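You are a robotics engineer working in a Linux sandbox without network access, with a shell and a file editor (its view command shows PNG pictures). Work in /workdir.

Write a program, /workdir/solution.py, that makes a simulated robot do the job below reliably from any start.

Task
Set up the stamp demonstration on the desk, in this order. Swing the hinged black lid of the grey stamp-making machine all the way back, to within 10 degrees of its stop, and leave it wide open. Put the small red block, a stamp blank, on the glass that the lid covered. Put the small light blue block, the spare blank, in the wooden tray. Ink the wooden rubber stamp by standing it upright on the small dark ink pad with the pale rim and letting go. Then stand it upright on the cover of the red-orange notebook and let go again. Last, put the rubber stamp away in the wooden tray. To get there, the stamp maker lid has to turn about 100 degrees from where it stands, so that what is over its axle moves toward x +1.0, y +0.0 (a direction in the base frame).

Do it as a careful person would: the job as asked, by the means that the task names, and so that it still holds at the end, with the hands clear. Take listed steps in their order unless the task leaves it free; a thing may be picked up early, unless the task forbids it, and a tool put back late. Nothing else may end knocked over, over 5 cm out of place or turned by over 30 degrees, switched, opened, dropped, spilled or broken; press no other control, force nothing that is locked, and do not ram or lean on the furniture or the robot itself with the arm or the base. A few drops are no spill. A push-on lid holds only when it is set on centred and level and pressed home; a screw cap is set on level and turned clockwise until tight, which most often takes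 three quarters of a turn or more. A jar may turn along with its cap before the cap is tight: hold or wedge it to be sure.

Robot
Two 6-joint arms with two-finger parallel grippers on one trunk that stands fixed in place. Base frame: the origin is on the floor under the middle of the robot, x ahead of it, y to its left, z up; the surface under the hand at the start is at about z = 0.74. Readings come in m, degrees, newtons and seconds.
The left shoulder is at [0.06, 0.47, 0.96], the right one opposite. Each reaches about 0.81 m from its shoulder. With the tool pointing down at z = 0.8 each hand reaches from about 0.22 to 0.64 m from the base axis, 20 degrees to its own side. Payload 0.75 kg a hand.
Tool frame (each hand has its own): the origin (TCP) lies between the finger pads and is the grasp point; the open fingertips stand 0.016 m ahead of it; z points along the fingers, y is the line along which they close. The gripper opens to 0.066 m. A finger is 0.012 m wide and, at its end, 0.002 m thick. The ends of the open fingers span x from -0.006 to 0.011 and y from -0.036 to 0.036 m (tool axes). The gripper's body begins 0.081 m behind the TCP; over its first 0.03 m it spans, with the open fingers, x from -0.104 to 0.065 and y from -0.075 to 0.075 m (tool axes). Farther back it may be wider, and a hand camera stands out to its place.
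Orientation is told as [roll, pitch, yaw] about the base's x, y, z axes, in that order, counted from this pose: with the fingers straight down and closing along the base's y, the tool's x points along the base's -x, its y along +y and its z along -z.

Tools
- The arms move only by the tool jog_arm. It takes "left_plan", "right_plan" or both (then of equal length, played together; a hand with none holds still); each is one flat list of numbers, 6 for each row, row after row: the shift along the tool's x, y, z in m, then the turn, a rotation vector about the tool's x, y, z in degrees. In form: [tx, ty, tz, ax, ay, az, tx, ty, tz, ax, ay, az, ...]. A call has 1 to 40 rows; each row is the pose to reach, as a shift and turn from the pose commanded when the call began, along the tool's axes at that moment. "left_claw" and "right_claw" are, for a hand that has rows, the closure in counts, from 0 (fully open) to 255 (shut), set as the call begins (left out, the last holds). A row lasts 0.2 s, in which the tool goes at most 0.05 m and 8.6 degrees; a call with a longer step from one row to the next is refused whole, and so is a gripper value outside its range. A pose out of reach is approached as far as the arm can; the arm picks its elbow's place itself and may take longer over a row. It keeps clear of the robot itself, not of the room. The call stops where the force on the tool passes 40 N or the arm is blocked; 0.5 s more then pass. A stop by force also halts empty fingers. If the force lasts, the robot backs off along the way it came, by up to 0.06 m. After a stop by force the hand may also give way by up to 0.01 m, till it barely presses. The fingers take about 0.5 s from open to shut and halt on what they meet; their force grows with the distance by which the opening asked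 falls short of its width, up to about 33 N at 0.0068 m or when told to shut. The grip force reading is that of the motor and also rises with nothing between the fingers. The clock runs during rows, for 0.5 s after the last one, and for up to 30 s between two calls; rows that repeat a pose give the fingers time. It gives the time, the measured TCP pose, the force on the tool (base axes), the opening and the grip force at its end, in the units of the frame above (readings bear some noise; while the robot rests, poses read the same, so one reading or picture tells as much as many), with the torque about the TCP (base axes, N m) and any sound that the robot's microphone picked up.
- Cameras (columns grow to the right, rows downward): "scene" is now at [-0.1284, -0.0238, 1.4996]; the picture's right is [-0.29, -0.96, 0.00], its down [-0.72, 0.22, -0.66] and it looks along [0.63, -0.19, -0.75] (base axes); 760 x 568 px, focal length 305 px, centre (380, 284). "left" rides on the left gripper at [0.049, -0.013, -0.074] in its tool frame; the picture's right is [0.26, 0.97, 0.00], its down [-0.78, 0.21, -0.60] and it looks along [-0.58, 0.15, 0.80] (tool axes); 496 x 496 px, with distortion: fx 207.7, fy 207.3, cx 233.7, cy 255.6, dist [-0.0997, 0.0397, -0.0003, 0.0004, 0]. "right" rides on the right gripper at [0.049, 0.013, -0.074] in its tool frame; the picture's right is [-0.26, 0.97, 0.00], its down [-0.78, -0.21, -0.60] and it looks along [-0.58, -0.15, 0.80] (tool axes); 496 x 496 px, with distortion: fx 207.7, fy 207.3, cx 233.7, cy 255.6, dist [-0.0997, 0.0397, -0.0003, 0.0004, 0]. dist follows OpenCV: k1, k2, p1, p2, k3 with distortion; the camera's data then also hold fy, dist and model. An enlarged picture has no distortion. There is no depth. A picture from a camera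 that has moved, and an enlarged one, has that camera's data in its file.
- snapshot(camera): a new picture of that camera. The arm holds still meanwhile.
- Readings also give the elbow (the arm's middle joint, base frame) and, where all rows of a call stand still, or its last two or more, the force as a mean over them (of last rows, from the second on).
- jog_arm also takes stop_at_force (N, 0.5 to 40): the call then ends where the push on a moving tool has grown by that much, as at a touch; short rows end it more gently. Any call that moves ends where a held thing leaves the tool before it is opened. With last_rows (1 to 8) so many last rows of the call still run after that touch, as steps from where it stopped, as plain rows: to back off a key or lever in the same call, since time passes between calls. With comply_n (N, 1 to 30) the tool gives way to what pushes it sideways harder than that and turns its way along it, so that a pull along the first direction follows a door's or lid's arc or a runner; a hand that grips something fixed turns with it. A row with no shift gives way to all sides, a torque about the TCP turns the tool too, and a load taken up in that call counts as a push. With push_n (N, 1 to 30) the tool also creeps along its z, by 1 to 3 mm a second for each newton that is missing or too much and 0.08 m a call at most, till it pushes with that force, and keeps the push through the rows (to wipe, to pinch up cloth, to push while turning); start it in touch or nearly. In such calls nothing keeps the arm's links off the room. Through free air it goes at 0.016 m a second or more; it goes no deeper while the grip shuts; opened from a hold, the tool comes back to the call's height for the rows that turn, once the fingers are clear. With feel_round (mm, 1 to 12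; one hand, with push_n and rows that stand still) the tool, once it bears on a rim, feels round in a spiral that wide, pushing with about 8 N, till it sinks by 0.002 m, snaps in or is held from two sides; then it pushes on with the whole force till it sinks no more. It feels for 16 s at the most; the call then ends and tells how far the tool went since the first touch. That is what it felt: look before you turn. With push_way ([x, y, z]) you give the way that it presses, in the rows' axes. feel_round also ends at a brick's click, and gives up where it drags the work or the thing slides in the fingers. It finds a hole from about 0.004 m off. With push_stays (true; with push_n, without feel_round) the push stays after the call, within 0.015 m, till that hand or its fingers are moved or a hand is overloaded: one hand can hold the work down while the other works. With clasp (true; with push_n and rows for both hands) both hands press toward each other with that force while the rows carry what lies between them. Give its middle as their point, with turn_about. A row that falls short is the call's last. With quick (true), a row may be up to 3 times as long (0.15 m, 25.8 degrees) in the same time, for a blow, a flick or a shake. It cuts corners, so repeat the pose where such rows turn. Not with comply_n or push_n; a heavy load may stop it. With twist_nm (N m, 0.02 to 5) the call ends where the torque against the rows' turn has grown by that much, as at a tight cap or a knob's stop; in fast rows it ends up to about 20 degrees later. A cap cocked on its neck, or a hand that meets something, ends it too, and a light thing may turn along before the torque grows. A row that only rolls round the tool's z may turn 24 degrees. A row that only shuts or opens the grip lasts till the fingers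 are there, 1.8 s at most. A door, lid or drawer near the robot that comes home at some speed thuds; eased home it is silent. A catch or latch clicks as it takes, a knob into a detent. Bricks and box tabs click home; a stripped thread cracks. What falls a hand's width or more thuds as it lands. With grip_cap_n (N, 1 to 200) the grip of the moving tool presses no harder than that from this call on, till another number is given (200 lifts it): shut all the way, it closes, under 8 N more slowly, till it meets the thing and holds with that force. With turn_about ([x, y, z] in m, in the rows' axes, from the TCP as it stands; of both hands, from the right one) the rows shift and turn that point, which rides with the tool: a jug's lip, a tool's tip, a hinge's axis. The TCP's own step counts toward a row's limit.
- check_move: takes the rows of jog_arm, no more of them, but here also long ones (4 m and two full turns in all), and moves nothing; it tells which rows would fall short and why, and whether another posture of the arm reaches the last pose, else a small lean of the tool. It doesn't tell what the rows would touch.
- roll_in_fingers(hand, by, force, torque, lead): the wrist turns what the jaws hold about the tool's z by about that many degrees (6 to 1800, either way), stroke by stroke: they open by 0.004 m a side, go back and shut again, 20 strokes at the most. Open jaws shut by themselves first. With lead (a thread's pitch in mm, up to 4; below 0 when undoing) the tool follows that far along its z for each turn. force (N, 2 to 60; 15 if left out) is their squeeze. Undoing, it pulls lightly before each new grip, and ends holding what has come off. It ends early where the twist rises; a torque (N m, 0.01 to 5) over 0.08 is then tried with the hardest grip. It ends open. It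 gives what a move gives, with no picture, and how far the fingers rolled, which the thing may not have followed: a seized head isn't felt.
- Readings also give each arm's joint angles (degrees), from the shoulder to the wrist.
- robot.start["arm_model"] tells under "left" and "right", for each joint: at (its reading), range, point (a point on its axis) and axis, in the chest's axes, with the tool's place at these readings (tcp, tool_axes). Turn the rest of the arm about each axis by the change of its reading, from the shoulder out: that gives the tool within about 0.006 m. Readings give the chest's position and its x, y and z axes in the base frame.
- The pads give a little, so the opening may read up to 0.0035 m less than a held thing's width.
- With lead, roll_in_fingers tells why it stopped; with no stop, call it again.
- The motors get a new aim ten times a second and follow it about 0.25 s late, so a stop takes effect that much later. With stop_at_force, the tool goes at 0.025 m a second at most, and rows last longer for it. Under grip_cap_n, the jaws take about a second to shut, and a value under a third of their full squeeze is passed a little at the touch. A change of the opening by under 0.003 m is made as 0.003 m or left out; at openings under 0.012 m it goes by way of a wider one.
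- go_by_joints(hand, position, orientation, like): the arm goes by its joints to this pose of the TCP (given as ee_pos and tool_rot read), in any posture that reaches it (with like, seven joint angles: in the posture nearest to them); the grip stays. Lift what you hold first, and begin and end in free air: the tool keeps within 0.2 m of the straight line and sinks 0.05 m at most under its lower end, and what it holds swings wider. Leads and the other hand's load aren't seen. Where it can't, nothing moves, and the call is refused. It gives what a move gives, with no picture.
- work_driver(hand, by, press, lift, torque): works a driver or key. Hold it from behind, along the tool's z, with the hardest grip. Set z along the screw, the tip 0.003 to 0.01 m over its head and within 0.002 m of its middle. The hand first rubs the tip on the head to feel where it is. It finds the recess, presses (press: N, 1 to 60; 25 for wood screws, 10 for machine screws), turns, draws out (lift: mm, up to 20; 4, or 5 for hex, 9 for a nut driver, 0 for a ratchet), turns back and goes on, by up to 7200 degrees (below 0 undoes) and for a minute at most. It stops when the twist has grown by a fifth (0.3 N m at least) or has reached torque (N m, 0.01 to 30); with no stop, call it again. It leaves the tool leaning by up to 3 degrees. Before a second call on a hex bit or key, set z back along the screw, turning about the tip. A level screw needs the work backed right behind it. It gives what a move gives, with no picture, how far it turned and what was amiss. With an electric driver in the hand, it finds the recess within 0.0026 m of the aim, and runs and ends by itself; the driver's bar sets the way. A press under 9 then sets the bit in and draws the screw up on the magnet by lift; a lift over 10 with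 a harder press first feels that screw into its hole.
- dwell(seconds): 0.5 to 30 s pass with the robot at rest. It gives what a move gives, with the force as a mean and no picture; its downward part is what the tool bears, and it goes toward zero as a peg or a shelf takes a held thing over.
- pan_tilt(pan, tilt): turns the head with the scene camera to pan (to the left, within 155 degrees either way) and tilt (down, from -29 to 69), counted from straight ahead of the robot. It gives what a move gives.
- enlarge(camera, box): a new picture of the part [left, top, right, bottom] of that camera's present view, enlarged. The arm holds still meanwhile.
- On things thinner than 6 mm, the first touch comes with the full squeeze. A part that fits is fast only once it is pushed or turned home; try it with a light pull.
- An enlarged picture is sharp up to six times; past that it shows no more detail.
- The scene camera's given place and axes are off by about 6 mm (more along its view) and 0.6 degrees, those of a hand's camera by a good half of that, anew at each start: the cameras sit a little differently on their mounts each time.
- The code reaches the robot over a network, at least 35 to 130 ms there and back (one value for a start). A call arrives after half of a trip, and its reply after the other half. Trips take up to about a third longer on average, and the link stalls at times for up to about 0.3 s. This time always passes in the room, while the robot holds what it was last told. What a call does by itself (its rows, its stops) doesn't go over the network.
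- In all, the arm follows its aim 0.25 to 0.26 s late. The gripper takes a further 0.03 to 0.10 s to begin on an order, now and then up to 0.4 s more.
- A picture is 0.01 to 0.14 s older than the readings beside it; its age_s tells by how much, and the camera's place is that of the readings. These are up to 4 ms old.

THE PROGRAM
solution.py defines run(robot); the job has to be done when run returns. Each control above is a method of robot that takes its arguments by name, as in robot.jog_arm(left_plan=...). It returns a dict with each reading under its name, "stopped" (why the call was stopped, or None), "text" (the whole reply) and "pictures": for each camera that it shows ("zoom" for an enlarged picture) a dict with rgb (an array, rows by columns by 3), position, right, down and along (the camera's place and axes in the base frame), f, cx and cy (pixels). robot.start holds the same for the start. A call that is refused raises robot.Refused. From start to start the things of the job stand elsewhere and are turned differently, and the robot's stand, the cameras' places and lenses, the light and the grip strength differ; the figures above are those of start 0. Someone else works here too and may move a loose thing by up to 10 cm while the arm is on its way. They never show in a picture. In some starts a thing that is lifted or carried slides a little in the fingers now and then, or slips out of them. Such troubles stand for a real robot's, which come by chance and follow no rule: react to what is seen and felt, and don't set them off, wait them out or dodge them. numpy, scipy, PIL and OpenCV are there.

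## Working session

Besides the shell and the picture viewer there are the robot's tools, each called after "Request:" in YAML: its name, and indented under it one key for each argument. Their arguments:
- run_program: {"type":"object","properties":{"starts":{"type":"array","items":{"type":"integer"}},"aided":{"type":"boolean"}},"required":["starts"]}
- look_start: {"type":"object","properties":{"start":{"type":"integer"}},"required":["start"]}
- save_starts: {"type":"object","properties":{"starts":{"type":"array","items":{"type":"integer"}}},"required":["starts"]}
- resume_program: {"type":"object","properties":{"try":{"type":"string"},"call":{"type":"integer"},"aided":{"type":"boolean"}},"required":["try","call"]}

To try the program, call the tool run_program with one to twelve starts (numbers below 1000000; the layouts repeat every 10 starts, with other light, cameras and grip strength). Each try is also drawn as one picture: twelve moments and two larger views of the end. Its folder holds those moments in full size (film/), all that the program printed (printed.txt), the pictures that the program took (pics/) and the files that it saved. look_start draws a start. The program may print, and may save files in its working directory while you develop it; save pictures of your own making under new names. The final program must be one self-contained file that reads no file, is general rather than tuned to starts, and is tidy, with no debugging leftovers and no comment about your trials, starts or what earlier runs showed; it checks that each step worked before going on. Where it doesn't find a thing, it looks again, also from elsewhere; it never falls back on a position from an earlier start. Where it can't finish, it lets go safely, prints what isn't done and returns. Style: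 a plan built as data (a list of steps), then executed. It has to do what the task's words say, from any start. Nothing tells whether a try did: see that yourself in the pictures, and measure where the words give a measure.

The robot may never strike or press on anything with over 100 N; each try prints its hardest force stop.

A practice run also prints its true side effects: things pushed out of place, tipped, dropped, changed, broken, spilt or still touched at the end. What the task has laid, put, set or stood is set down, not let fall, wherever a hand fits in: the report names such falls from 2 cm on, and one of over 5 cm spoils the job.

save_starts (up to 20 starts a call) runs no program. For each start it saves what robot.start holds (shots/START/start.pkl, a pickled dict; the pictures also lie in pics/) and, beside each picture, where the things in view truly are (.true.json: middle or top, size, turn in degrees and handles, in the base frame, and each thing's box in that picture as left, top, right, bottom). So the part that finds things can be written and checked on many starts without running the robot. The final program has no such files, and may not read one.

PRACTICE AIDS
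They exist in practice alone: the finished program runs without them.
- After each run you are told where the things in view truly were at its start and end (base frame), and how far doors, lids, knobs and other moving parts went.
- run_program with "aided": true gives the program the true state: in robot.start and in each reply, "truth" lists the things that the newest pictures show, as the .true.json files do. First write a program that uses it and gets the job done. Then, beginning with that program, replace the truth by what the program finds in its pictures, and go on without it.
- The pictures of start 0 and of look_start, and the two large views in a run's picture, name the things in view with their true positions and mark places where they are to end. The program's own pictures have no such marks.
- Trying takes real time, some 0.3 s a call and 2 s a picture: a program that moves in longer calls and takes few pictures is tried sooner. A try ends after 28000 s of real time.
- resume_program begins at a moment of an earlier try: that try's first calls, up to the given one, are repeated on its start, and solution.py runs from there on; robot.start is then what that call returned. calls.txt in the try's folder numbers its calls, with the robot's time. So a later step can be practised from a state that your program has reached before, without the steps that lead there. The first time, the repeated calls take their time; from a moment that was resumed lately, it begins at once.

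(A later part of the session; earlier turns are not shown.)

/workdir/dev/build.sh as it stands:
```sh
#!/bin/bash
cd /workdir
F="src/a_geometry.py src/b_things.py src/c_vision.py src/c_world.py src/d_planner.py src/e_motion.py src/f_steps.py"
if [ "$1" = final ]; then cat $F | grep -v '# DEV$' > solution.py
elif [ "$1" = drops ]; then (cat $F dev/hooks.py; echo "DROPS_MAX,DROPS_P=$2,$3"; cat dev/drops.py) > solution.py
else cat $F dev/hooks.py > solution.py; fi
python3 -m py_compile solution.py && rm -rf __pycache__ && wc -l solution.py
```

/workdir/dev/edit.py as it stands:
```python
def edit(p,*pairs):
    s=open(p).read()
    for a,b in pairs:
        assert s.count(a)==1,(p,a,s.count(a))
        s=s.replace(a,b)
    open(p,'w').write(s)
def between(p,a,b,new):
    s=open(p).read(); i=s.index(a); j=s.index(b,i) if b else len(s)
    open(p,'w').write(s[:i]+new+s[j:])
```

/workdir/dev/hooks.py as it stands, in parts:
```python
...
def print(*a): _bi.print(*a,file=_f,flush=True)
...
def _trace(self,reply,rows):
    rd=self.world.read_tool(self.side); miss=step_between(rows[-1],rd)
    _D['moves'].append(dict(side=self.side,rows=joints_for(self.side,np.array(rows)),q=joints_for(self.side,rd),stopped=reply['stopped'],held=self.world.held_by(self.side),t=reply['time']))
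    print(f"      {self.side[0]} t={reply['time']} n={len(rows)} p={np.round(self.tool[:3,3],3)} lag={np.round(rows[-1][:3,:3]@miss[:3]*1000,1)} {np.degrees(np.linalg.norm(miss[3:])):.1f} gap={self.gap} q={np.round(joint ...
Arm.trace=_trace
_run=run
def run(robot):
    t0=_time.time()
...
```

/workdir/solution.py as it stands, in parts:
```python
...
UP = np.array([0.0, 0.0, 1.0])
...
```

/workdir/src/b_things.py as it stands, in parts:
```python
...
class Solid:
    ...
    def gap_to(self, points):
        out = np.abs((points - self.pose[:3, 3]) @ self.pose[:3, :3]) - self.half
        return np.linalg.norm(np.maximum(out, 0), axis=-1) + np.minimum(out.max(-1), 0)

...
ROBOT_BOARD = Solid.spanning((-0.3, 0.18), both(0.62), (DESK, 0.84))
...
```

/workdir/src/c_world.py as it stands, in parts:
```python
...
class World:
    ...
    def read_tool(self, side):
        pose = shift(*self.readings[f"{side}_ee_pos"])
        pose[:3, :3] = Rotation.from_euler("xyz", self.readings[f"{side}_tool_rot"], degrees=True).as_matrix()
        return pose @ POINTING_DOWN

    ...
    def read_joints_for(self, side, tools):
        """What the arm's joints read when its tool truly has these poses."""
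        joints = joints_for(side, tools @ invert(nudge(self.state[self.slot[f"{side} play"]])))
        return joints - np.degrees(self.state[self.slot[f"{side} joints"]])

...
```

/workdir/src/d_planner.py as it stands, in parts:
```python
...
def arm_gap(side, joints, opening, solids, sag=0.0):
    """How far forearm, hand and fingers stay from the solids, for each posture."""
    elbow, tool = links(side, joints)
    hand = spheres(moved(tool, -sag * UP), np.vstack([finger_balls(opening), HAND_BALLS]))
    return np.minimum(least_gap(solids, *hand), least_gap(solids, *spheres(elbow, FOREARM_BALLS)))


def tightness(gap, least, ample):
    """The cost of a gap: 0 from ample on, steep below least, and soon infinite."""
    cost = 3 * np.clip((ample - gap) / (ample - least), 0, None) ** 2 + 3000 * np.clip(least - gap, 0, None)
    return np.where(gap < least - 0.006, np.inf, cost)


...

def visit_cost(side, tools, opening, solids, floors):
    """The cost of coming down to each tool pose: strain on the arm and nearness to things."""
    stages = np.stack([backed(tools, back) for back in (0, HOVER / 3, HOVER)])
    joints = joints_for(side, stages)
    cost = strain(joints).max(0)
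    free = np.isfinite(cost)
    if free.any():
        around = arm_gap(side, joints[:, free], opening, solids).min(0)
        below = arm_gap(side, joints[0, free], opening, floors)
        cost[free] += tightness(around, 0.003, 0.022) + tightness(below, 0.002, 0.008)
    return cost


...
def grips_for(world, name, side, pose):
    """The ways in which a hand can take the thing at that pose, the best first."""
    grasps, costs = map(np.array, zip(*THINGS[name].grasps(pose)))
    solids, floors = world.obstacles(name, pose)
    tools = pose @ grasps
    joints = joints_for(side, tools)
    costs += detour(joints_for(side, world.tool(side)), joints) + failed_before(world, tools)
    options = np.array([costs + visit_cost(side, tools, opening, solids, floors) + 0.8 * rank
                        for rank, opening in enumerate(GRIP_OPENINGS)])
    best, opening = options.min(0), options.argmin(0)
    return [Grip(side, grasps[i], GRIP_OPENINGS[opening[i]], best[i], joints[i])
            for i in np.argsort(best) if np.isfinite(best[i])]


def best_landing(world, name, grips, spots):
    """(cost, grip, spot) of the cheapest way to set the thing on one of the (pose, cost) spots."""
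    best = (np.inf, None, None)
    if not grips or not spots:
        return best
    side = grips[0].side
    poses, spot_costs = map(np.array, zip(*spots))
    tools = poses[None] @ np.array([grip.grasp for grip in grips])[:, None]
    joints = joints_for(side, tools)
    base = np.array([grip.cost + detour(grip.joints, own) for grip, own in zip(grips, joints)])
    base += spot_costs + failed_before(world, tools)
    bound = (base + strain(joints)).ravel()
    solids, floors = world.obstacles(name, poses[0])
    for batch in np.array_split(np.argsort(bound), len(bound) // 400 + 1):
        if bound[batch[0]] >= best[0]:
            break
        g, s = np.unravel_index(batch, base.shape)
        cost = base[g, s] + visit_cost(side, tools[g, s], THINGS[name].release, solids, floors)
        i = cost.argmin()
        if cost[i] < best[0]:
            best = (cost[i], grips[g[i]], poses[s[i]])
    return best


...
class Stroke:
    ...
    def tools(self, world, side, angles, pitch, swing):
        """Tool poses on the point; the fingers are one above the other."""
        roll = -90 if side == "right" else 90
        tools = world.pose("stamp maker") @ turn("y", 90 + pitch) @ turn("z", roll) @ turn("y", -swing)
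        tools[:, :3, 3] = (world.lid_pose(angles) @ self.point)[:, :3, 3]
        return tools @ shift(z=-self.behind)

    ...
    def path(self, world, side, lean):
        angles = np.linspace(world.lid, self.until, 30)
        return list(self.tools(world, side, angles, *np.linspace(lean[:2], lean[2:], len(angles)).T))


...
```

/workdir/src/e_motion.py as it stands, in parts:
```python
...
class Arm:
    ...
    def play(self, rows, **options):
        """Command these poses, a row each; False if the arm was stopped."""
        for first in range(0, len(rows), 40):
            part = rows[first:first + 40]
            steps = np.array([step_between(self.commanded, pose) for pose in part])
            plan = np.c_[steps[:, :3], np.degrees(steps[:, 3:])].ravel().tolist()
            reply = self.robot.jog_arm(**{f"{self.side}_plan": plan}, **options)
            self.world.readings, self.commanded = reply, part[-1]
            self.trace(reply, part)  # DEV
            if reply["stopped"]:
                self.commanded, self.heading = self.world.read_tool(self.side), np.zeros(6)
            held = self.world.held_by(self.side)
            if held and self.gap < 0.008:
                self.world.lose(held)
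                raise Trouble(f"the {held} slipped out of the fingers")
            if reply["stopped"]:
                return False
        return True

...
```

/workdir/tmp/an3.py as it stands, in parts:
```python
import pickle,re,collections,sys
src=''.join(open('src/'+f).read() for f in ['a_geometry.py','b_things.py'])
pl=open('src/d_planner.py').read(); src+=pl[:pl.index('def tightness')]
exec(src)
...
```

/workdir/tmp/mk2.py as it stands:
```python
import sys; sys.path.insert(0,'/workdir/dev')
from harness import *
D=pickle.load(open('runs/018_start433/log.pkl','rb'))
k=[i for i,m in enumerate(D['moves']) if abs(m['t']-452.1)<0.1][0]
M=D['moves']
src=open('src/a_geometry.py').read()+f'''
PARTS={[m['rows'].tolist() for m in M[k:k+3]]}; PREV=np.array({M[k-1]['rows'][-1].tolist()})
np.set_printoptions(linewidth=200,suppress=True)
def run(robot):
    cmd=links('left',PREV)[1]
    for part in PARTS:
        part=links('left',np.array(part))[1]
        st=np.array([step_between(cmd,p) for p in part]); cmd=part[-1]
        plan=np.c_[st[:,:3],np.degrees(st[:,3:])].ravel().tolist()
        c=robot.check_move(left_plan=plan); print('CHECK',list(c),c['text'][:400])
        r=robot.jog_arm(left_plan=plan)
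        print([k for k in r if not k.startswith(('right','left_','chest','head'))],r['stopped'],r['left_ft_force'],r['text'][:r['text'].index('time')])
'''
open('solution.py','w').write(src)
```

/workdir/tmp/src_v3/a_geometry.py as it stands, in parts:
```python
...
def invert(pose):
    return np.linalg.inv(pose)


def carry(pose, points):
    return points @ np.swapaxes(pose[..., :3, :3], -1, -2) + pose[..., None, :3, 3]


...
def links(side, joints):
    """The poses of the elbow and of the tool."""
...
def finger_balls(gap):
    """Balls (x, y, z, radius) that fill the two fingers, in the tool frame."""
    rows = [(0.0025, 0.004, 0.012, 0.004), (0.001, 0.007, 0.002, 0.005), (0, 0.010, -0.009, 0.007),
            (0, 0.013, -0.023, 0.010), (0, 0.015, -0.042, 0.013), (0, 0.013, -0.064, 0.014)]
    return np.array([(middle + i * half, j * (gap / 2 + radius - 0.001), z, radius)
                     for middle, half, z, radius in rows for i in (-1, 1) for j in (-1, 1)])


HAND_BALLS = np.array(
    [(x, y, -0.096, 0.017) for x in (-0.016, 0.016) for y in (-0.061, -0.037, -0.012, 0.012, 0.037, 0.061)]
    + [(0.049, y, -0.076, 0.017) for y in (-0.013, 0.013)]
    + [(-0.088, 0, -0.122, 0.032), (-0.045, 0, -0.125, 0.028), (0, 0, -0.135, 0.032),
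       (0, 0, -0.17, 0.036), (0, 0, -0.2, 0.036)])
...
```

```bash
cd /workdir; cat > tmp/an4.py <<'EOF'
src=''.join(open('src/'+f).read() for f in ['a_geometry.py','b_things.py'])
pl=open('src/d_planner.py').read(); src+=pl[:pl.index('def tightness')]
exec(src)
np.set_printoptions(linewidth=200,suppress=True,precision=3)
B=np.vstack([finger_balls(0.03),HAND_BALLS])
for q in ([-58.3,49.5,91.3,-106.4,60.1,142.5],[-59.48,50.15,89.48,-106.07,57.84,140.44],[-60.65,50.8,87.5,-105.6,56.0,138.8],[-57,51,88,-111,58,140],[-62.4,57.5,83,-108.6,54.6,142.4]):
    q=np.array(q,float); el,t=links('left',q)
    gs=ROBOT_BOARD.gap_to(carry(t,B[:,:3]))-B[:,3]
    print(arm_gap('left',q,0.03,[ROBOT_BOARD]),t[:3,3],B[gs.argmin()],t[:3,2])
EOF
python3 tmp/an4.py; grep -n "n=\|way\|put" runs/018_start433/log.txt | awk 'NR>=1' | grep -n "t=4[3-5][0-9]\|way" | tail -32 | cut -c1-170
```

```text
0.004793581810398476 [ 0.212 -0.092  0.83 ] [ 0.016 -0.061 -0.096  0.017] [-0.442 -0.866 -0.232]
0.0005243196051890747 [ 0.208 -0.102  0.827] [ 0.016 -0.061 -0.096  0.017] [-0.435 -0.864 -0.254]
-0.003904606209752068 [ 0.204 -0.112  0.825] [ 0.016 -0.061 -0.096  0.017] [-0.432 -0.861 -0.269]
0.025161734472597 [ 0.245 -0.105  0.836] [ 0.016 -0.061 -0.096  0.017] [-0.35  -0.915 -0.201]
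-0.0170855770093553 [ 0.196 -0.124  0.783] [-0.016 -0.061 -0.096  0.017] [-0.421 -0.862 -0.282]
148:504:      l t=450.7 n=10 p=[ 0.252 -0.088  0.835] lag=[ 1.8  4.6 -6. ] 1.2 gap=0.027 q=[ -55.   50.   92. -112.   60.  143.] 
149:512:      l t=452.1 n=3 p=[ 0.25  -0.103  0.834] lag=[ 5.1 12.  -4. ] 0.5 gap=0.027 q=[ -57.   51.   88. -111.   58.  140.] 
150:520:      l t=453.4 n=3 p=[ 0.249 -0.103  0.834] lag=[ 8.3 19.5 11.2] 1.1 gap=0.027 q=[ -57.   51.   88. -111.   58.  140.] 
151:528:      l t=454.7 n=4 p=[ 0.25  -0.104  0.834] lag=[12.5 24.3 38.3] 1.5 gap=0.027 q=[ -57.   51.   88. -111.   58.  141.] 
152:529:      l t=455.6 n=2 p=[ 0.249 -0.103  0.831] lag=[12.6 24.  39.2] 1.4 gap=0.027 q=[ -57.   52.   88. -111.   58.  141.] 
153:531:      l t=456.4 n=2 p=[ 0.249 -0.103  0.831] lag=[13.1 23.1 42.5] 1.3 gap=0.027 q=[ -57.   52.   88. -111.   58.  141.] 
154:533:      l t=457.1 n=2 p=[ 0.249 -0.103  0.831] lag=[13.5 22.3 45.7] 1.2 gap=0.027 q=[ -57.   52.   88. -111.   58.  141.] 
155:535:      l t=457.9 n=2 p=[ 0.249 -0.103  0.831] lag=[13.6 21.5 49.2] 1.1 gap=0.027 q=[ -57.   52.   88. -111.   58.  141.] 
157:544:   way rubber stamp direct 2.099833203834098 left [0]
158:545:      l t=459.8 n=4 p=[ 0.255 -0.088  0.833] lag=[10.7 22.1 30.1] 2.3 gap=0.027 q=[ -55.   50.   91. -109.   58.  139.] 
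166:583:   way rubber stamp direct 2.9262294902228456 left [0]
182:649:   way rubber stamp direct 1.3130783440179497 left [np.float64(0.6393751911594064), np.float64(0.12947509971576937)]
186:656:put the rubber stamp in the tray: the hand met something on its way to the rubber stamp
188:668:   way rubber stamp direct 2.0736799488316358 left [np.float64(1.1838483930416828), np.float64(0.1294771987661444)]
192:676:put the rubber stamp in the tray: the hand met something on its way to the rubber stamp
194:687:   way rubber stamp direct 2.197737225304753 left [np.float64(1.5130319402843107), np.float64(0.1296688001086892)]
198:694:put the rubber stamp in the tray: the hand met something on its way to the rubber stamp
199:702:   way rubber stamp direct 2.236997703917303 left [np.float64(1.3669264134913637), np.float64(0.12950172433771936)]
203:709:put the rubber stamp in the tray: the hand met something on its way to the rubber stamp
205:720:   way rubber stamp direct 2.371375253741282 left [np.float64(1.5133099994775305), np.float64(0.12950750370029573)]
209:728:put the rubber stamp in the tray: the hand met something on its way to the rubber stamp
210:736:   way rubber stamp direct 2.384776824287253 left [np.float64(1.6934076782408312), np.float64(0.12963913303835217)]
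214:745:put the rubber stamp in the tray: the hand met something on its way to the rubber stamp
215:753:   way rubber stamp direct 2.5735336039511156 left [np.float64(1.6340393497516803), np.float64(0.19916033024270582)]
219:760:put the rubber stamp in the tray: the hand met something on its way to the rubber stamp
222:774:   way rubber stamp direct 2.818027175654102 left [np.float64(1.8752844194473268), np.float64(0.2047698838703943)]
226:781:put the rubber stamp in the tray: the hand met something on its way to the rubber stamp
229:793:   way rubber stamp direct 2.8686165462317748 left [np.float64(1.9795462104788315), np.float64(0.1994429790378221)]
233:800:put the rubber stamp in the tray: the hand met something on its way to the rubber stamp
236:814:   way rubber stamp direct 3.0254813853736278 left [np.float64(2.07305329447811), np.float64(0.2046736457770259)]
240:822:put the rubber stamp in the tray: the hand met something on its way to the rubber stamp
242:824:done: empty the hands and take them away
```

```bash
cd /workdir; cp tmp/src_v3/* src/; python3 - <<'EOF'
import sys; sys.path.insert(0,'dev')
from edit import *
edit('src/d_planner.py',
('''def visit_cost(side, tools, opening, solids, floors):
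''','''def visit_cost(world, side, tools, opening, solids, floors):
'''),
('''        cost[free] += tightness(around, 0.003, 0.022) + tightness(below, 0.002, 0.008)
''','''        # The robot keeps its arms off its own board, and goes by the joints' readings in that.
        own = arm_gap(side, world.read_joints_for(side, tools[free]), opening, [ROBOT_BOARD])
        cost[free] += tightness(around, 0.003, 0.022) + tightness(below, 0.002, 0.008) + tightness(own, 0.005, 0.014)
'''),
("costs + visit_cost(side, tools,","costs + visit_cost(world, side, tools,"),
("base[g, s] + visit_cost(side, tools[g, s]","base[g, s] + visit_cost(world, side, tools[g, s]"))
edit('src/e_motion.py',
('''        """Command these poses, a row each; False if the arm was stopped."""
''','''        """Command these poses, a row each; False if the arm was stopped or fell short."""
'''),
('''            reply = self.robot.jog_arm(**{f"{self.side}_plan": plan}, **options)
''','''            lead = invert(self.world.read_tool(self.side)) @ self.commanded
            reply = self.robot.jog_arm(**{f"{self.side}_plan": plan}, **options)
'''),
('''            if reply["stopped"]:
                self.commanded, self.heading = self.world.read_tool(self.side), np.zeros(6)
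''','''            fell_short = "out of reach" in reply["text"]
            if reply["stopped"]:
                self.commanded, self.heading = self.world.read_tool(self.side), np.zeros(6)
            elif fell_short:
                self.commanded = self.world.read_tool(self.side) @ lead
'''),
('''            if reply["stopped"]:
                return False
''','''            if reply["stopped"] or fell_short:
                return False
'''))
EOF
grep -n "def aims" -B3 src/e_motion.py | head; python3 - <<'EOF'
import pickle,glob
for f in sorted(glob.glob('/workdir/runs/018*/calls.txt'))[:1]: print(open(f).read()[:300])
EOF
grep -l "out of reach" runs/*/* 2>/dev/null | head
```

```text
45-                return False
46-        return True
47-
48:    def aims(self, path):
1 2.5 s jog_arm
2 2.6 s enlarge
3 4.7 s enlarge
4 6.1 s enlarge
5 6.7 s enlarge
6 7.2 s enlarge
7 12.7 s jog_arm
8 12.7 s snapshot
9 17.6 s jog_arm
10 22.4 s jog_arm
11 22.5 s snapshot
12 26.4 s jog_arm
13 26.5 s snapshot
14 28.5 s jog_arm
15 34.0 s jog_arm
16 34.0 s snapshot
17 35.5 s jog_arm
18 36
runs/003_start0/log.pkl
runs/003_start10/log.pkl
runs/005_start0/solution.py
runs/005_start9/solution.py
runs/006_start0/solution.py
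runs/006_start1/solution.py
runs/007_start1/solution.py
runs/007_start2/solution.py
runs/007_start3/solution.py
runs/009_start103/solution.py
```

```bash
cd /workdir; grep -n "out of reach" runs/009_start103/solution.py runs/005_start0/solution.py runs/013_start410/solution.py| cut -c1-220; strings runs/003_start0/log.pkl | grep "out of reach" | head -5 | cut -c1-300
```

```text
runs/009_start103/solution.py:111:    """The joint angles for tool poses; NaN where they are out of reach."""
runs/005_start0/solution.py:110:    """The joint angles for tool poses; NaN where they are out of reach."""
runs/013_start410/solution.py:112:    """The joint angles for tool poses; toward one out of reach, the arm is straight."""bash: strings: command not found
```

```bash
cd /workdir; grep -a -o "out of reach.\{0,260\}" runs/003_start0/log.pkl | head -4 | cut -c1-300 | cat -v
cat > tmp/mk4.py <<'EOF'
exec(open('tmp/mk2.py').read())
s=open('solution.py').read()
s=s[:s.index("        c=robot.check_move")]+"""        r=robot.jog_arm(left_plan=plan)
        print({k:v for k,v in r.items() if 'reach' in k}, r['left_ee_pos'], cmd[:3,3])
    r=robot.jog_arm(left_plan=[0]*12); print({k:v for k,v in r.items() if 'reach' in k}, r['left_ee_pos'])
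    # far out of reach in the middle, back at the end
    up=invert(cmd)[:3,:3]@UP
    for k in range(3):
        r=robot.jog_arm(left_plan=np.c_[np.outer([0.02,0.04,0.04],up),np.zeros((3,3))].ravel().tolist()); print({k:v for k,v in r.items() if 'reach' in k}, r['left_ee_pos'])
    r=robot.jog_arm(left_plan=np.c_[np.outer([-0.03,-0.06,-0.09,-0.12,-0.15,-0.18,-0.15,-0.12,-0.09,-0.06,-0.03,0,0],up),np.zeros((13,3))].ravel().tolist()); print({k:v for k,v in r.items() if 'reach' in k}, r['left_ee_pos'])
"""
open('solution.py','w').write(s)
EOF
python3 tmp/mk4.py; tail -12 solution.py | cut -c1-200
```

```text
out of reach, approached as far as the arm can
out of reach, approached as far as the arm can
out of reach, approached as far as the arm can
out of reach, approached as far as the arm can
    for part in PARTS:
        part=links('left',np.array(part))[1]
        st=np.array([step_between(cmd,p) for p in part]); cmd=part[-1]
        plan=np.c_[st[:,:3],np.degrees(st[:,3:])].ravel().tolist()
        r=robot.jog_arm(left_plan=plan)
        print({k:v for k,v in r.items() if 'reach' in k}, r['left_ee_pos'], cmd[:3,3])
    r=robot.jog_arm(left_plan=[0]*12); print({k:v for k,v in r.items() if 'reach' in k}, r['left_ee_pos'])
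    # far out of reach in the middle, back at the end
    up=invert(cmd)[:3,:3]@UP
    for k in range(3):
        r=robot.jog_arm(left_plan=np.c_[np.outer([0.02,0.04,0.04],up),np.zeros((3,3))].ravel().tolist()); print({k:v for k,v in r.items() if 'reach' in k}, r['left_ee_pos'])
    r=robot.jog_arm(left_plan=np.c_[np.outer([-0.03,-0.06,-0.09,-0.12,-0.15,-0.18,-0.15,-0.12,-0.09,-0.06,-0.03,0,0],up),np.zeros((13,3))].ravel().tolist()); print({k:v for k,v in r.items() if 'reach'
```

Request:
resume_program:
  try: "018_start433"
  call: 233
  aided: true

```text
start 433: the program ran to its end; ended at 459 s after 8 calls; force stops 0; side effects: stamp is still touched; picture: runs/021_start433/film.png
truly, at the start (base frame, m): stamp maker lid middle [0.521, -0.08, 0.872], turned to -0.0 degrees (shut 0.0, open 100.0); self-inking stamp blank middle [0.46, -0.319, 0.759], turned 108.0 degrees; self-inking stamp blank middle [0.617, -0.315, 0.759], turned 7.0 degrees; finished work tray middle [0.56, 0.21, 0.752], turned 93.0 degrees; rubber stamp middle [0.387, -0.354, 0.777], turned -127.0 degrees; ink pad middle [0.219, 0.068, 0.747], turned 103.0 degrees; pocket notebook middle [0.227, -0.146, 0.744], turned -19.0 degrees; flash key of the stamp maker middle [0.43, -0.168, 0.835], slid to -0.0 (shut 0.0, open 0.004); order clipboard middle [0.34, 0.44, 0.744], turned -90.0 degrees
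truly, at the end (base frame, m): stamp maker lid middle [0.609, -0.08, 0.983], turned to 98.5 degrees (shut 0.0, open 100.0); self-inking stamp blank middle [0.532, -0.079, 0.851], turned 180.0 degrees; stamp maker glass top [0.53, -0.08, 0.832], turned -90.0 degrees; self-inking stamp blank middle [0.56, 0.248, 0.764], turned -177.0 degrees; finished work tray middle [0.561, 0.21, 0.752], turned 93.0 degrees; rubber stamp middle [0.241, -0.104, 0.815], turned 161.0 degrees; ink pad middle [0.219, 0.067, 0.747], turned 103.0 degrees; pocket notebook middle [0.227, -0.146, 0.744], turned -19.0 degrees; flash key of the stamp maker middle [0.43, -0.168, 0.835], slid to -0.0 (shut 0.0, open 0.004); stamp maker middle [0.52, -0.08, 0.815], turned -90.0 degrees; stamp maker power switch middle [0.54, 0.012, 0.85], turned to -25.0 degrees (shut -25.0, open 25.0)
truly, parts that move: stamp maker lid turns from 0 (shut) to 100 (open) degrees: -0 at the start, -0 to 98.5 on the way, 98.5 at the end; flash key of the stamp maker slides from 0 (shut) to 4 (open) mm: -0 at the start, -0 to -0 on the way, -0 at the end; stamp maker power switch turns from -25 (shut) to 25 (open) degrees: -25 at the start, -25 to -25 on the way, -25 at the end
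{'left hand out of reach, approached as far as the arm can': "row 2 (row 2: the arm would meet the robot's body; short by 0.008 m and 1.0 degrees)"} [0.2092, -0.0994, 0.8215] [ 0.20390275 -0.11141694  0.8249831 ]
{'left hand out of reach, approached as far as the arm can': "row 1 (row 1: the arm would meet the robot's body; short by 0.012 m and 1.0 degrees)"} [0.209, -0.0996, 0.8213] [ 0.20050361 -0.11921696  0.80980157]
{'left hand out of reach, approached as far as the arm can': "row 1 (row 1: the arm would meet the robot's body; short by 0.011 m and 0.0 degrees)"} [0.209, -0.0997, 0.8213] [ 0.19644881 -0.12417217  0.78268625]
{} [0.209, -0.0999, 0.8213]
{} [0.2092, -0.1, 0.8428]
{} [0.2092, -0.1005, 0.8825]
{} [0.209, -0.1003, 0.9199]
{'left hand out of reach, approached as far as the arm can': "row 5 (row 5: the arm would meet the robot's body; short by 0.029 m and 0.0 degrees)"} [0.2094, -0.0993, 0.8179]
```

```bash
cd /workdir; python3 - <<'EOF'
import sys; sys.path.insert(0,'dev')
from edit import *
edit('dev/hooks.py',("reply['stopped'] or '')\n","reply['stopped'] or '')\n    for k,v in reply.items():\n        if 'out of reach' in k: print('SHORT',k[:5],v)\n"))
EOF
dev/build.sh; python3 dev/fake.py 3 5 | cut -c1-120
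```

```text
1923 solution.py
== 3 {'stam': [0.52, -0.08], 'red ': [0.46, -0.32], 'blue': [0.62, -0.32], 'tray': [0.56, 0.21], 'rubb': [0.39, -0.35], 
  lid right [24, 0, 16, 10] [[64.0, 36.0, 100.0, -90.0, 55.0, 40.0], [47.0, 28.0, 77.0, -83.0, 36.0, 6.0]] 0.7s
  lid right [0, 0, 16, 10] [[53.0, 42.0, 83.0, -113.0, 60.0, 41.0], [45.0, 37.0, 77.0, -98.0, 33.0, 23.0]] 0.4s
  lid right [8, 0, 16, 10] [[50.0, 40.0, 77.0, -102.0, 51.0, 29.0], [45.0, 37.0, 77.0, -98.0, 33.0, 23.0]] 0.3s
   red bl right ['stamp maker'] grip 2.8 land 0.1 0.054 tilt 40 lean 0 [ 0.53 -0.08] 0.3s
   blue b right RELAY grip 0.1 land 0.1 0.066 tilt 10 lean 0 [0.31 0.  ] 1.1s
   blue b left ['tray'] grip 0.1 land 0.2 0.066 tilt 0 lean 0 [0.56 0.25] 0.4s
   rubber right ['ink pad'] grip 0.2 land 0.3 0.066 tilt 10 lean 0 [0.22 0.07] 0.3s
   rubber right ['notebook'] grip 0.3 land 0.1 0.066 tilt 10 lean 0 [ 0.23 -0.13] 0.6s
   rubber left ['tray'] grip 1.5 land 0.4 0.066 tilt 40 lean 0 [0.56 0.17] 0.4s
== 5 {'stam': [0.57, -0.08], 'red ': [0.63, -0.29], 'blue': [0.67, -0.37], 'tray': [0.52, 0.13], 'rubb': [0.43, -0.34], 
  lid right [24, 0, 16, 10] [[58.0, 39.0, 93.0, -92.0, 51.0, 36.0], [43.0, 35.0, 64.0, -75.0, 33.0, -4.0]] 0.5s
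  lid right [0, 0, 16, 10] [[48.0, 47.0, 72.0, -113.0, 54.0, 37.0], [41.0, 45.0, 63.0, -89.0, 29.0, 11.0]] 0.4s
  lid right [8, 0, 16, 10] [[46.0, 47.0, 64.0, -99.0, 46.0, 22.0], [41.0, 45.0, 63.0, -89.0, 29.0, 11.0]] 0.2s
   red bl right ['stamp maker'] grip 1.2 land 0.1 0.066 tilt 30 lean 0 [ 0.58 -0.08] 0.2s
   blue b right RELAY grip 0.4 land 0.1 0.066 tilt 30 lean 0 [0.34 0.08] 1.0s
   blue b left ['tray'] grip 0.1 land 0.1 0.066 tilt 0 lean 0 [0.48 0.12] 0.4s
   rubber right ['ink pad'] grip 0.1 land 0.4 0.066 tilt 0 lean 0 [0.23 0.09] 0.2s
   rubber right ['notebook'] grip 0.3 land 0.1 0.066 tilt 0 lean 0 [ 0.34 -0.07] 0.6s
   rubber left ['tray'] grip 0.3 land 0.1 0.066 tilt 20 lean 0 [0.55 0.14] 0.4s
```

Request:
run_program:
  starts: [440,441,442,443,444,445,446,447,448,449]
  aided: true

```text
start 440: the program ran to its end; ended at 325 s after 224 calls; force stops 0; side effects: none; picture: runs/022_start440/film.png
truly, at the start (base frame, m): stamp maker lid middle [0.571, -0.13, 0.872], turned to -0.0 degrees (shut 0.0, open 100.0); self-inking stamp blank middle [0.465, -0.306, 0.759], turned 7.0 degrees; self-inking stamp blank middle [0.641, -0.313, 0.759], turned 49.0 degrees; finished work tray middle [0.531, 0.137, 0.752], turned -152.0 degrees; rubber stamp middle [0.375, -0.398, 0.777], turned -167.0 degrees; ink pad middle [0.31, -0.011, 0.747], turned 114.0 degrees; pocket notebook middle [0.276, -0.224, 0.744], turned -179.0 degrees; flash key of the stamp maker middle [0.48, -0.218, 0.835], slid to -0.0 (shut 0.0, open 0.004); order clipboard middle [0.39, 0.39, 0.744], turned -90.0 degrees
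truly, at the end (base frame, m): stamp maker lid middle [0.658, -0.13, 0.983], turned to 98.0 degrees (shut 0.0, open 100.0); self-inking stamp blank middle [0.577, -0.129, 0.851], turned 1.0 degrees; stamp maker glass top [0.58, -0.13, 0.832], turned -90.0 degrees; self-inking stamp blank middle [0.496, 0.118, 0.764], turned 118.0 degrees; finished work tray middle [0.533, 0.136, 0.752], turned -152.0 degrees; rubber stamp middle [0.56, 0.149, 0.782], turned 17.0 degrees; ink pad middle [0.31, -0.01, 0.747], turned 115.0 degrees; pocket notebook middle [0.276, -0.224, 0.744], turned -179.0 degrees; order clipboard middle [0.39, 0.39, 0.744], turned -90.0 degrees; flash key of the stamp maker middle [0.48, -0.218, 0.835], slid to -0.0 (shut 0.0, open 0.004); invitation sample album middle [0.402, 0.765, 0.762], turned -98.0 degrees
truly, parts that move: stamp maker lid turns from 0 (shut) to 100 (open) degrees: -0 at the start, -0 to 98 on the way, 98 at the end; flash key of the stamp maker slides from 0 (shut) to 4 (open) mm: -0 at the start, -0 to -0 on the way, -0 at the end; stamp maker power switch turns from -25 (shut) to 25 (open) degrees: -25 at the start, -25 to -25 on the way, -25 at the end
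looks 103 real 476s
red bl h-0/-1 t1 blue b h0/-2 t1 blue b h-1/-4 t0 rubber h4/2 t0 rubber h1/0 t1 rubber h0/-1 t1

start 441: the program ran to its end; ended at 387 s after 252 calls; force stops 0; side effects: none; picture: runs/022_start441/film.png
truly, at the start (base frame, m): stamp maker lid middle [0.521, -0.08, 0.872], turned to -0.0 degrees (shut 0.0, open 100.0); self-inking stamp blank middle [0.387, -0.251, 0.759], turned 168.0 degrees; self-inking stamp blank middle [0.562, -0.242, 0.759], turned -77.0 degrees; finished work tray middle [0.537, 0.138, 0.752], turned 175.0 degrees; rubber stamp middle [0.304, -0.282, 0.777], turned -23.0 degrees; ink pad middle [0.235, 0.229, 0.747], turned -15.0 degrees; pocket notebook middle [0.301, -0.114, 0.744], turned -31.0 degrees; flash key of the stamp maker middle [0.43, -0.168, 0.835], slid to -0.0 (shut 0.0, open 0.004); stamp maker power switch middle [0.54, 0.012, 0.85], turned to -25.0 degrees (shut -25.0, open 25.0)
truly, at the end (base frame, m): stamp maker lid middle [0.606, -0.08, 0.983], turned to 96.7 degrees (shut 0.0, open 100.0); self-inking stamp blank middle [0.53, -0.08, 0.851], turned -1.0 degrees; stamp maker glass top [0.53, -0.08, 0.832], turned -90.0 degrees; self-inking stamp blank middle [0.498, 0.138, 0.764], turned -95.0 degrees; finished work tray middle [0.539, 0.137, 0.752], turned 175.0 degrees; rubber stamp middle [0.577, 0.131, 0.782], turned 5.0 degrees; ink pad middle [0.236, 0.228, 0.747], turned -15.0 degrees; pocket notebook middle [0.301, -0.114, 0.744], turned -31.0 degrees; order clipboard middle [0.34, 0.44, 0.744], turned -90.0 degrees; flash key of the stamp maker middle [0.43, -0.168, 0.835], slid to -0.0 (shut 0.0, open 0.004)
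truly, parts that move: stamp maker lid turns from 0 (shut) to 100 (open) degrees: -0 at the start, -0 to 96.8 on the way, 96.7 at the end; flash key of the stamp maker slides from 0 (shut) to 4 (open) mm: -0 at the start, -0 to -0 on the way, -0 at the end; stamp maker power switch turns from -25 (shut) to 25 (open) degrees: -25 at the start, -25 to -25 on the way, -25 at the end
looks 116 real 603s
red bl h-0/-1 t1 blue b h0/1 t1 blue b h-0/2 t2 rubber h0/-2 t0 rubber h2/3 t1 rubber h1/2 t1 rubber h1/0 t1

start 442: the program ran to its end; ended at 363 s after 232 calls; force stops 0; side effects: none; picture: runs/022_start442/film.png
truly, at the start (base frame, m): stamp maker lid middle [0.571, -0.08, 0.872], turned to -0.0 degrees (shut 0.0, open 100.0); self-inking stamp blank middle [0.597, -0.251, 0.759], turned 104.0 degrees; self-inking stamp blank middle [0.702, -0.328, 0.759], turned -106.0 degrees; finished work tray middle [0.521, 0.149, 0.752], turned 34.0 degrees; rubber stamp middle [0.42, -0.266, 0.777], turned 179.0 degrees; ink pad middle [0.352, 0.031, 0.747], turned -73.0 degrees; pocket notebook middle [0.265, -0.134, 0.744], turned 44.0 degrees; flash key of the stamp maker middle [0.48, -0.168, 0.835], slid to -0.0 (shut 0.0, open 0.004); order clipboard middle [0.39, 0.44, 0.744], turned -90.0 degrees
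truly, at the end (base frame, m): stamp maker lid middle [0.657, -0.08, 0.983], turned to 97.2 degrees (shut 0.0, open 100.0); self-inking stamp blank middle [0.58, -0.076, 0.851], turned 0.0 degrees; stamp maker glass top [0.58, -0.08, 0.832], turned -90.0 degrees; self-inking stamp blank middle [0.56, 0.17, 0.764], turned -56.0 degrees; finished work tray middle [0.522, 0.148, 0.752], turned 33.0 degrees; rubber stamp middle [0.49, 0.125, 0.782], turned 23.0 degrees; ink pad middle [0.352, 0.03, 0.747], turned -73.0 degrees; pocket notebook middle [0.265, -0.134, 0.744], turned 44.0 degrees; order clipboard middle [0.39, 0.44, 0.744], turned -90.0 degrees; flash key of the stamp maker middle [0.48, -0.168, 0.835], slid to -0.0 (shut 0.0, open 0.004)
truly, parts that move: stamp maker lid turns from 0 (shut) to 100 (open) degrees: -0 at the start, -0 to 97.2 on the way, 97.2 at the end; flash key of the stamp maker slides from 0 (shut) to 4 (open) mm: -0 at the start, -0 to -0 on the way, -0 at the end; stamp maker power switch turns from -25 (shut) to 25 (open) degrees: -25 at the start, -25 to -25 on the way, -25 at the end
looks 103 real 517s
red bl h-0/-1 t1 blue b h0/2 t1 blue b h0/-1 t1 rubber h3/2 t1 rubber h1/-2 t2 rubber h-1/-0 t1

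start 443: the program ran to its end; ended at 410 s after 226 calls; force stops 0; side effects: none; picture: runs/022_start443/film.png
truly, at the start (base frame, m): stamp maker lid middle [0.521, -0.08, 0.872], turned to -0.0 degrees (shut 0.0, open 100.0); self-inking stamp blank middle [0.46, -0.319, 0.759], turned 108.0 degrees; self-inking stamp blank middle [0.617, -0.315, 0.759], turned 8.0 degrees; finished work tray middle [0.56, 0.21, 0.752], turned 93.0 degrees; rubber stamp middle [0.387, -0.354, 0.777], turned -127.0 degrees; ink pad middle [0.219, 0.068, 0.747], turned 103.0 degrees; pocket notebook middle [0.227, -0.146, 0.744], turned -19.0 degrees; flash key of the stamp maker middle [0.43, -0.168, 0.835], slid to -0.0 (shut 0.0, open 0.004); order clipboard middle [0.34, 0.44, 0.744], turned -90.0 degrees
truly, at the end (base frame, m): stamp maker lid middle [0.606, -0.08, 0.983], turned to 96.6 degrees (shut 0.0, open 100.0); self-inking stamp blank middle [0.531, -0.079, 0.851], turned -180.0 degrees; stamp maker glass top [0.53, -0.08, 0.832], turned -90.0 degrees; self-inking stamp blank middle [0.562, 0.249, 0.764], turned -177.0 degrees; finished work tray middle [0.561, 0.21, 0.752], turned 93.0 degrees; rubber stamp middle [0.564, 0.171, 0.782], turned 93.0 degrees; ink pad middle [0.219, 0.068, 0.747], turned 103.0 degrees; pocket notebook middle [0.227, -0.146, 0.744], turned -19.0 degrees; order clipboard middle [0.34, 0.44, 0.744], turned -90.0 degrees; flash key of the stamp maker middle [0.43, -0.168, 0.835], slid to -0.0 (shut 0.0, open 0.004); stamp offer sign middle [0.76, 0.402, 1.05], turned -78.0 degrees
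truly, parts that move: stamp maker lid turns from 0 (shut) to 100 (open) degrees: -0 at the start, -0 to 96.6 on the way, 96.6 at the end; flash key of the stamp maker slides from 0 (shut) to 4 (open) mm: -0 at the start, -0 to -0 on the way, -0 at the end; stamp maker power switch turns from -25 (shut) to 25 (open) degrees: -25 at the start, -25 to -25 on the way, -25 at the end
looks 103 real 640s
red bl h-0/0 t1 blue b h0/1 t1 blue b h-0/0 t1 rubber h3/0 t3 rubber h1/-3 t3 rubber h-1/-0 t1

start 444: the program ran to its end; ended at 315 s after 223 calls; force stops 0; side effects: none; picture: runs/022_start444/film.png
truly, at the start (base frame, m): stamp maker lid middle [0.571, -0.13, 0.872], turned to -0.0 degrees (shut 0.0, open 100.0); self-inking stamp blank middle [0.518, -0.432, 0.759], turned 162.0 degrees; self-inking stamp blank middle [0.651, -0.359, 0.759], turned 82.0 degrees; finished work tray middle [0.567, 0.144, 0.752], turned 7.0 degrees; rubber stamp middle [0.423, -0.454, 0.777], turned -162.0 degrees; ink pad middle [0.343, -0.048, 0.747], turned -136.0 degrees; pocket notebook middle [0.287, -0.187, 0.744], turned 115.0 degrees; flash key of the stamp maker middle [0.48, -0.218, 0.835], slid to -0.0 (shut 0.0, open 0.004); order clipboard middle [0.39, 0.39, 0.744], turned -90.0 degrees
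truly, at the end (base frame, m): stamp maker lid middle [0.658, -0.13, 0.983], turned to 98.0 degrees (shut 0.0, open 100.0); self-inking stamp blank middle [0.58, -0.128, 0.851], turned 0.0 degrees; stamp maker glass top [0.58, -0.13, 0.832], turned -90.0 degrees; self-inking stamp blank middle [0.528, 0.138, 0.764], turned 98.0 degrees; finished work tray middle [0.568, 0.144, 0.752], turned 7.0 degrees; rubber stamp middle [0.607, 0.148, 0.782], turned -163.0 degrees; ink pad middle [0.343, -0.047, 0.747], turned -136.0 degrees; pocket notebook middle [0.287, -0.187, 0.744], turned 115.0 degrees; order clipboard middle [0.39, 0.39, 0.744], turned -90.0 degrees; flash key of the stamp maker middle [0.48, -0.218, 0.835], slid to -0.0 (shut 0.0, open 0.004); invitation sample album middle [0.402, 0.765, 0.762], turned -98.0 degrees
truly, parts that move: stamp maker lid turns from 0 (shut) to 100 (open) degrees: -0 at the start, -0 to 98 on the way, 98 at the end; flash key of the stamp maker slides from 0 (shut) to 4 (open) mm: -0 at the start, -0 to -0 on the way, -0 at the end; stamp maker power switch turns from -25 (shut) to 25 (open) degrees: -25 at the start, -25 to -25 on the way, -25 at the end
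looks 102 real 469s
red bl h-0/-1 t1 blue b h0/-1 t0 blue b h0/1 t3 rubber h1/2 t1 rubber h1/3 t3 rubber h0/0 t3

start 445: the program ran to its end; ended at 482 s after 247 calls; force stops 1, the hardest at 40 N; side effects: none; picture: runs/022_start445/film.png
truly, at the start (base frame, m): stamp maker lid middle [0.571, -0.08, 0.872], turned to -0.0 degrees (shut 0.0, open 100.0); self-inking stamp blank middle [0.631, -0.289, 0.759], turned 171.0 degrees; self-inking stamp blank middle [0.673, -0.372, 0.759], turned -134.0 degrees; finished work tray middle [0.515, 0.129, 0.752], turned -163.0 degrees; rubber stamp middle [0.426, -0.341, 0.777], turned -152.0 degrees; ink pad middle [0.229, 0.086, 0.747], turned 102.0 degrees; pocket notebook middle [0.337, -0.094, 0.744], turned 132.0 degrees; flash key of the stamp maker middle [0.48, -0.168, 0.835], slid to -0.0 (shut 0.0, open 0.004); order clipboard middle [0.39, 0.44, 0.744], turned -90.0 degrees
truly, at the end (base frame, m): stamp maker lid middle [0.655, -0.08, 0.983], turned to 96.3 degrees (shut 0.0, open 100.0); self-inking stamp blank middle [0.577, -0.081, 0.851], turned -179.0 degrees; stamp maker glass top [0.58, -0.08, 0.832], turned -90.0 degrees; self-inking stamp blank middle [0.477, 0.115, 0.764], turned -72.0 degrees; finished work tray middle [0.515, 0.129, 0.752], turned -163.0 degrees; rubber stamp middle [0.55, 0.142, 0.782], turned 26.0 degrees; ink pad middle [0.229, 0.09, 0.747], turned 101.0 degrees; pocket notebook middle [0.338, -0.095, 0.744], turned 132.0 degrees; order clipboard middle [0.39, 0.44, 0.744], turned -90.0 degrees; flash key of the stamp maker middle [0.48, -0.168, 0.835], slid to -0.0 (shut 0.0, open 0.004)
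truly, parts that move: stamp maker lid turns from 0 (shut) to 100 (open) degrees: -0 at the start, -0 to 96.3 on the way, 96.3 at the end; flash key of the stamp maker slides from 0 (shut) to 4 (open) mm: -0 at the start, -0 to -0 on the way, -0 at the end; stamp maker power switch turns from -25 (shut) to 25 (open) degrees: -25 at the start, -25 to -25 on the way, -25 at the end
looks 110 real 769s
red bl h-0/0 t2 blue b h0/2 t0 blue b h-0/0 t2 rubber h0/2 t3 rubber h1/1 t2 rubber h-0/0 t4
put the rubber stamp in the tray: the hand met something on its way to the rubber stamp

start 446: the program ran to its end; ended at 361 s after 256 calls; force stops 0; side effects: none; picture: runs/022_start446/film.png
truly, at the start (base frame, m): stamp maker lid middle [0.571, -0.13, 0.872], turned to -0.0 degrees (shut 0.0, open 100.0); self-inking stamp blank middle [0.45, -0.461, 0.759], turned 47.0 degrees; self-inking stamp blank middle [0.638, -0.461, 0.759], turned -45.0 degrees; finished work tray middle [0.532, 0.189, 0.752], turned 4.0 degrees; rubber stamp middle [0.426, -0.327, 0.777], turned -118.0 degrees; ink pad middle [0.383, -0.051, 0.747], turned 153.0 degrees; pocket notebook middle [0.274, -0.268, 0.744], turned -68.0 degrees; flash key of the stamp maker middle [0.48, -0.218, 0.835], slid to -0.0 (shut 0.0, open 0.004); order clipboard middle [0.39, 0.39, 0.744], turned -90.0 degrees
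truly, at the end (base frame, m): stamp maker lid middle [0.659, -0.13, 0.983], turned to 98.8 degrees (shut 0.0, open 100.0); self-inking stamp blank middle [0.583, -0.132, 0.851], turned 179.0 degrees; stamp maker glass top [0.58, -0.13, 0.832], turned -90.0 degrees; self-inking stamp blank middle [0.495, 0.184, 0.764], turned -85.0 degrees; finished work tray middle [0.532, 0.189, 0.752], turned 4.0 degrees; rubber stamp middle [0.572, 0.189, 0.782], turned 4.0 degrees; ink pad middle [0.383, -0.051, 0.747], turned 153.0 degrees; pocket notebook middle [0.275, -0.268, 0.744], turned -68.0 degrees; order clipboard middle [0.39, 0.39, 0.744], turned -90.0 degrees; flash key of the stamp maker middle [0.48, -0.218, 0.835], slid to -0.0 (shut 0.0, open 0.004); invitation sample album middle [0.402, 0.765, 0.762], turned -98.0 degrees
truly, parts that move: stamp maker lid turns from 0 (shut) to 100 (open) degrees: -0 at the start, -0 to 98.8 on the way, 98.8 at the end; flash key of the stamp maker slides from 0 (shut) to 4 (open) mm: -0 at the start, -0 to -0 on the way, -0 at the end; stamp maker power switch turns from -25 (shut) to 25 (open) degrees: -25 at the start, -25 to -25 on the way, -25 at the end
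looks 120 real 543s
red bl h-0/-2 t2 blue b h0/-1 t1 blue b h-0/1 t3 rubber h2/2 t1 rubber h-0/3 t1 rubber h0/0 t2 rubber h-0/-0 t2
put the blue blank in the tray: the blue blank has been moved

start 447: the program ran to its end; ended at 429 s after 229 calls; force stops 0; side effects: none; picture: runs/022_start447/film.png
truly, at the start (base frame, m): stamp maker lid middle [0.571, -0.13, 0.872], turned to -0.0 degrees (shut 0.0, open 100.0); self-inking stamp blank middle [0.477, -0.441, 0.759], turned 43.0 degrees; self-inking stamp blank middle [0.487, -0.297, 0.759], turned 51.0 degrees; finished work tray middle [0.504, 0.116, 0.752], turned -19.0 degrees; rubber stamp middle [0.36, -0.369, 0.777], turned -6.0 degrees; ink pad middle [0.25, 0.142, 0.747], turned -87.0 degrees; pocket notebook middle [0.283, -0.21, 0.744], turned -90.0 degrees; flash key of the stamp maker middle [0.48, -0.218, 0.835], slid to -0.0 (shut 0.0, open 0.004)
truly, at the end (base frame, m): stamp maker lid middle [0.661, -0.13, 0.983], turned to 100.0 degrees (shut 0.0, open 100.0); self-inking stamp blank middle [0.583, -0.131, 0.851], turned 180.0 degrees; stamp maker glass top [0.58, -0.13, 0.832], turned -90.0 degrees; self-inking stamp blank middle [0.47, 0.127, 0.764], turned 71.0 degrees; finished work tray middle [0.507, 0.114, 0.752], turned -19.0 degrees; rubber stamp middle [0.545, 0.098, 0.782], turned -9.0 degrees; ink pad middle [0.249, 0.142, 0.747], turned -87.0 degrees; pocket notebook middle [0.282, -0.209, 0.744], turned -90.0 degrees; order clipboard middle [0.39, 0.39, 0.744], turned -90.0 degrees; flash key of the stamp maker middle [0.48, -0.218, 0.835], slid to -0.0 (shut 0.0, open 0.004); invitation sample album middle [0.402, 0.765, 0.762],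 turned -98.0 degrees
truly, parts that move: stamp maker lid turns from 0 (shut) to 100 (open) degrees: -0 at the start, -0 to 100 on the way, 100 at the end; flash key of the stamp maker slides from 0 (shut) to 4 (open) mm: -0 at the start, -0 to -0 on the way, -0 at the end; stamp maker power switch turns from -25 (shut) to 25 (open) degrees: -25 at the start, -25 to -25 on the way, -25 at the end
looks 106 real 697s
red bl h-0/-1 t3 blue b h0/-2 t0 blue b h-0/0 t1 rubber h4/3 t1 rubber h2/1 t0 rubber h-1/-0 t0

start 448: the program ran to its end; ended at 367 s after 229 calls; force stops 0; side effects: none; picture: runs/022_start448/film.png
truly, at the start (base frame, m): stamp maker lid middle [0.571, -0.13, 0.872], turned to -0.0 degrees (shut 0.0, open 100.0); self-inking stamp blank middle [0.483, -0.287, 0.759], turned -41.0 degrees; self-inking stamp blank middle [0.622, -0.457, 0.759], turned 152.0 degrees; finished work tray middle [0.521, 0.121, 0.752], turned 176.0 degrees; rubber stamp middle [0.379, -0.344, 0.777], turned -115.0 degrees; ink pad middle [0.283, 0.08, 0.747], turned 150.0 degrees; pocket notebook middle [0.338, -0.175, 0.744], turned -84.0 degrees; flash key of the stamp maker middle [0.48, -0.218, 0.835], slid to -0.0 (shut 0.0, open 0.004); order clipboard middle [0.39, 0.39, 0.744], turned -90.0 degrees
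truly, at the end (base frame, m): stamp maker lid middle [0.657, -0.13, 0.983], turned to 97.3 degrees (shut 0.0, open 100.0); self-inking stamp blank middle [0.582, -0.131, 0.851], turned 179.0 degrees; stamp maker glass top [0.58, -0.13, 0.832], turned -90.0 degrees; self-inking stamp blank middle [0.481, 0.122, 0.764], turned -93.0 degrees; finished work tray middle [0.522, 0.12, 0.752], turned 176.0 degrees; rubber stamp middle [0.562, 0.117, 0.782], turned 7.0 degrees; ink pad middle [0.283, 0.08, 0.747], turned 150.0 degrees; pocket notebook middle [0.338, -0.174, 0.744], turned -84.0 degrees; order clipboard middle [0.39, 0.39, 0.744], turned -90.0 degrees; flash key of the stamp maker middle [0.48, -0.218, 0.835], slid to -0.0 (shut 0.0, open 0.004); invitation sample album middle [0.402, 0.765, 0.762], turned -98.0 degrees
truly, parts that move: stamp maker lid turns from 0 (shut) to 100 (open) degrees: -0 at the start, -0 to 97.3 on the way, 97.3 at the end; flash key of the stamp maker slides from 0 (shut) to 4 (open) mm: -0 at the start, -0 to -0 on the way, -0 at the end; stamp maker power switch turns from -25 (shut) to 25 (open) degrees: -25 at the start, -25 to -25 on the way, -25 at the end
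looks 105 real 520s
red bl h-0/-1 t1 blue b h0/2 t2 blue b h-0/1 t1 rubber h1/1 t0 rubber h1/2 t1 rubber h-0/-1 t1

start 449: the program ran to its end; ended at 367 s after 228 calls; force stops 0; side effects: none; picture: runs/022_start449/film.png
truly, at the start (base frame, m): stamp maker lid middle [0.521, -0.08, 0.872], turned to -0.0 degrees (shut 0.0, open 100.0); self-inking stamp blank middle [0.481, -0.236, 0.759], turned -134.0 degrees; self-inking stamp blank middle [0.712, -0.305, 0.759], turned 70.0 degrees; finished work tray middle [0.513, 0.16, 0.752], turned 96.0 degrees; rubber stamp middle [0.399, -0.277, 0.777], turned -41.0 degrees; ink pad middle [0.322, 0.165, 0.747], turned 70.0 degrees; pocket notebook middle [0.285, -0.113, 0.744], turned -175.0 degrees; flash key of the stamp maker middle [0.43, -0.168, 0.835], slid to -0.0 (shut 0.0, open 0.004); order clipboard middle [0.34, 0.44, 0.744], turned -90.0 degrees
truly, at the end (base frame, m): stamp maker lid middle [0.609, -0.08, 0.983], turned to 98.6 degrees (shut 0.0, open 100.0); self-inking stamp blank middle [0.533, -0.077, 0.851], turned 179.0 degrees; stamp maker glass top [0.53, -0.08, 0.832], turned -90.0 degrees; self-inking stamp blank middle [0.511, 0.199, 0.764], turned -173.0 degrees; finished work tray middle [0.513, 0.16, 0.752], turned 96.0 degrees; rubber stamp middle [0.513, 0.12, 0.782], turned -94.0 degrees; ink pad middle [0.322, 0.168, 0.747], turned 70.0 degrees; pocket notebook middle [0.285, -0.111, 0.744], turned -175.0 degrees; order clipboard middle [0.34, 0.44, 0.744], turned -90.0 degrees; flash key of the stamp maker middle [0.43, -0.168, 0.835], slid to -0.0 (shut 0.0, open 0.004); stamp offer sign middle [0.76, 0.402, 1.05], turned -78.0 degrees
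truly, parts that move: stamp maker lid turns from 0 (shut) to 100 (open) degrees: -0 at the start, -0 to 98.6 on the way, 98.6 at the end; flash key of the stamp maker slides from 0 (shut) to 4 (open) mm: -0 at the start, -0 to -0 on the way, -0 at the end; stamp maker power switch turns from -25 (shut) to 25 (open) degrees: -25 at the start, -25 to -25 on the way, -25 at the end
looks 105 real 551s
red bl h1/1 t3 blue b h0/2 t2 blue b h-1/-3 t2 rubber h1/3 t2 rubber h1/2 t3 rubber h-1/2 t11
```

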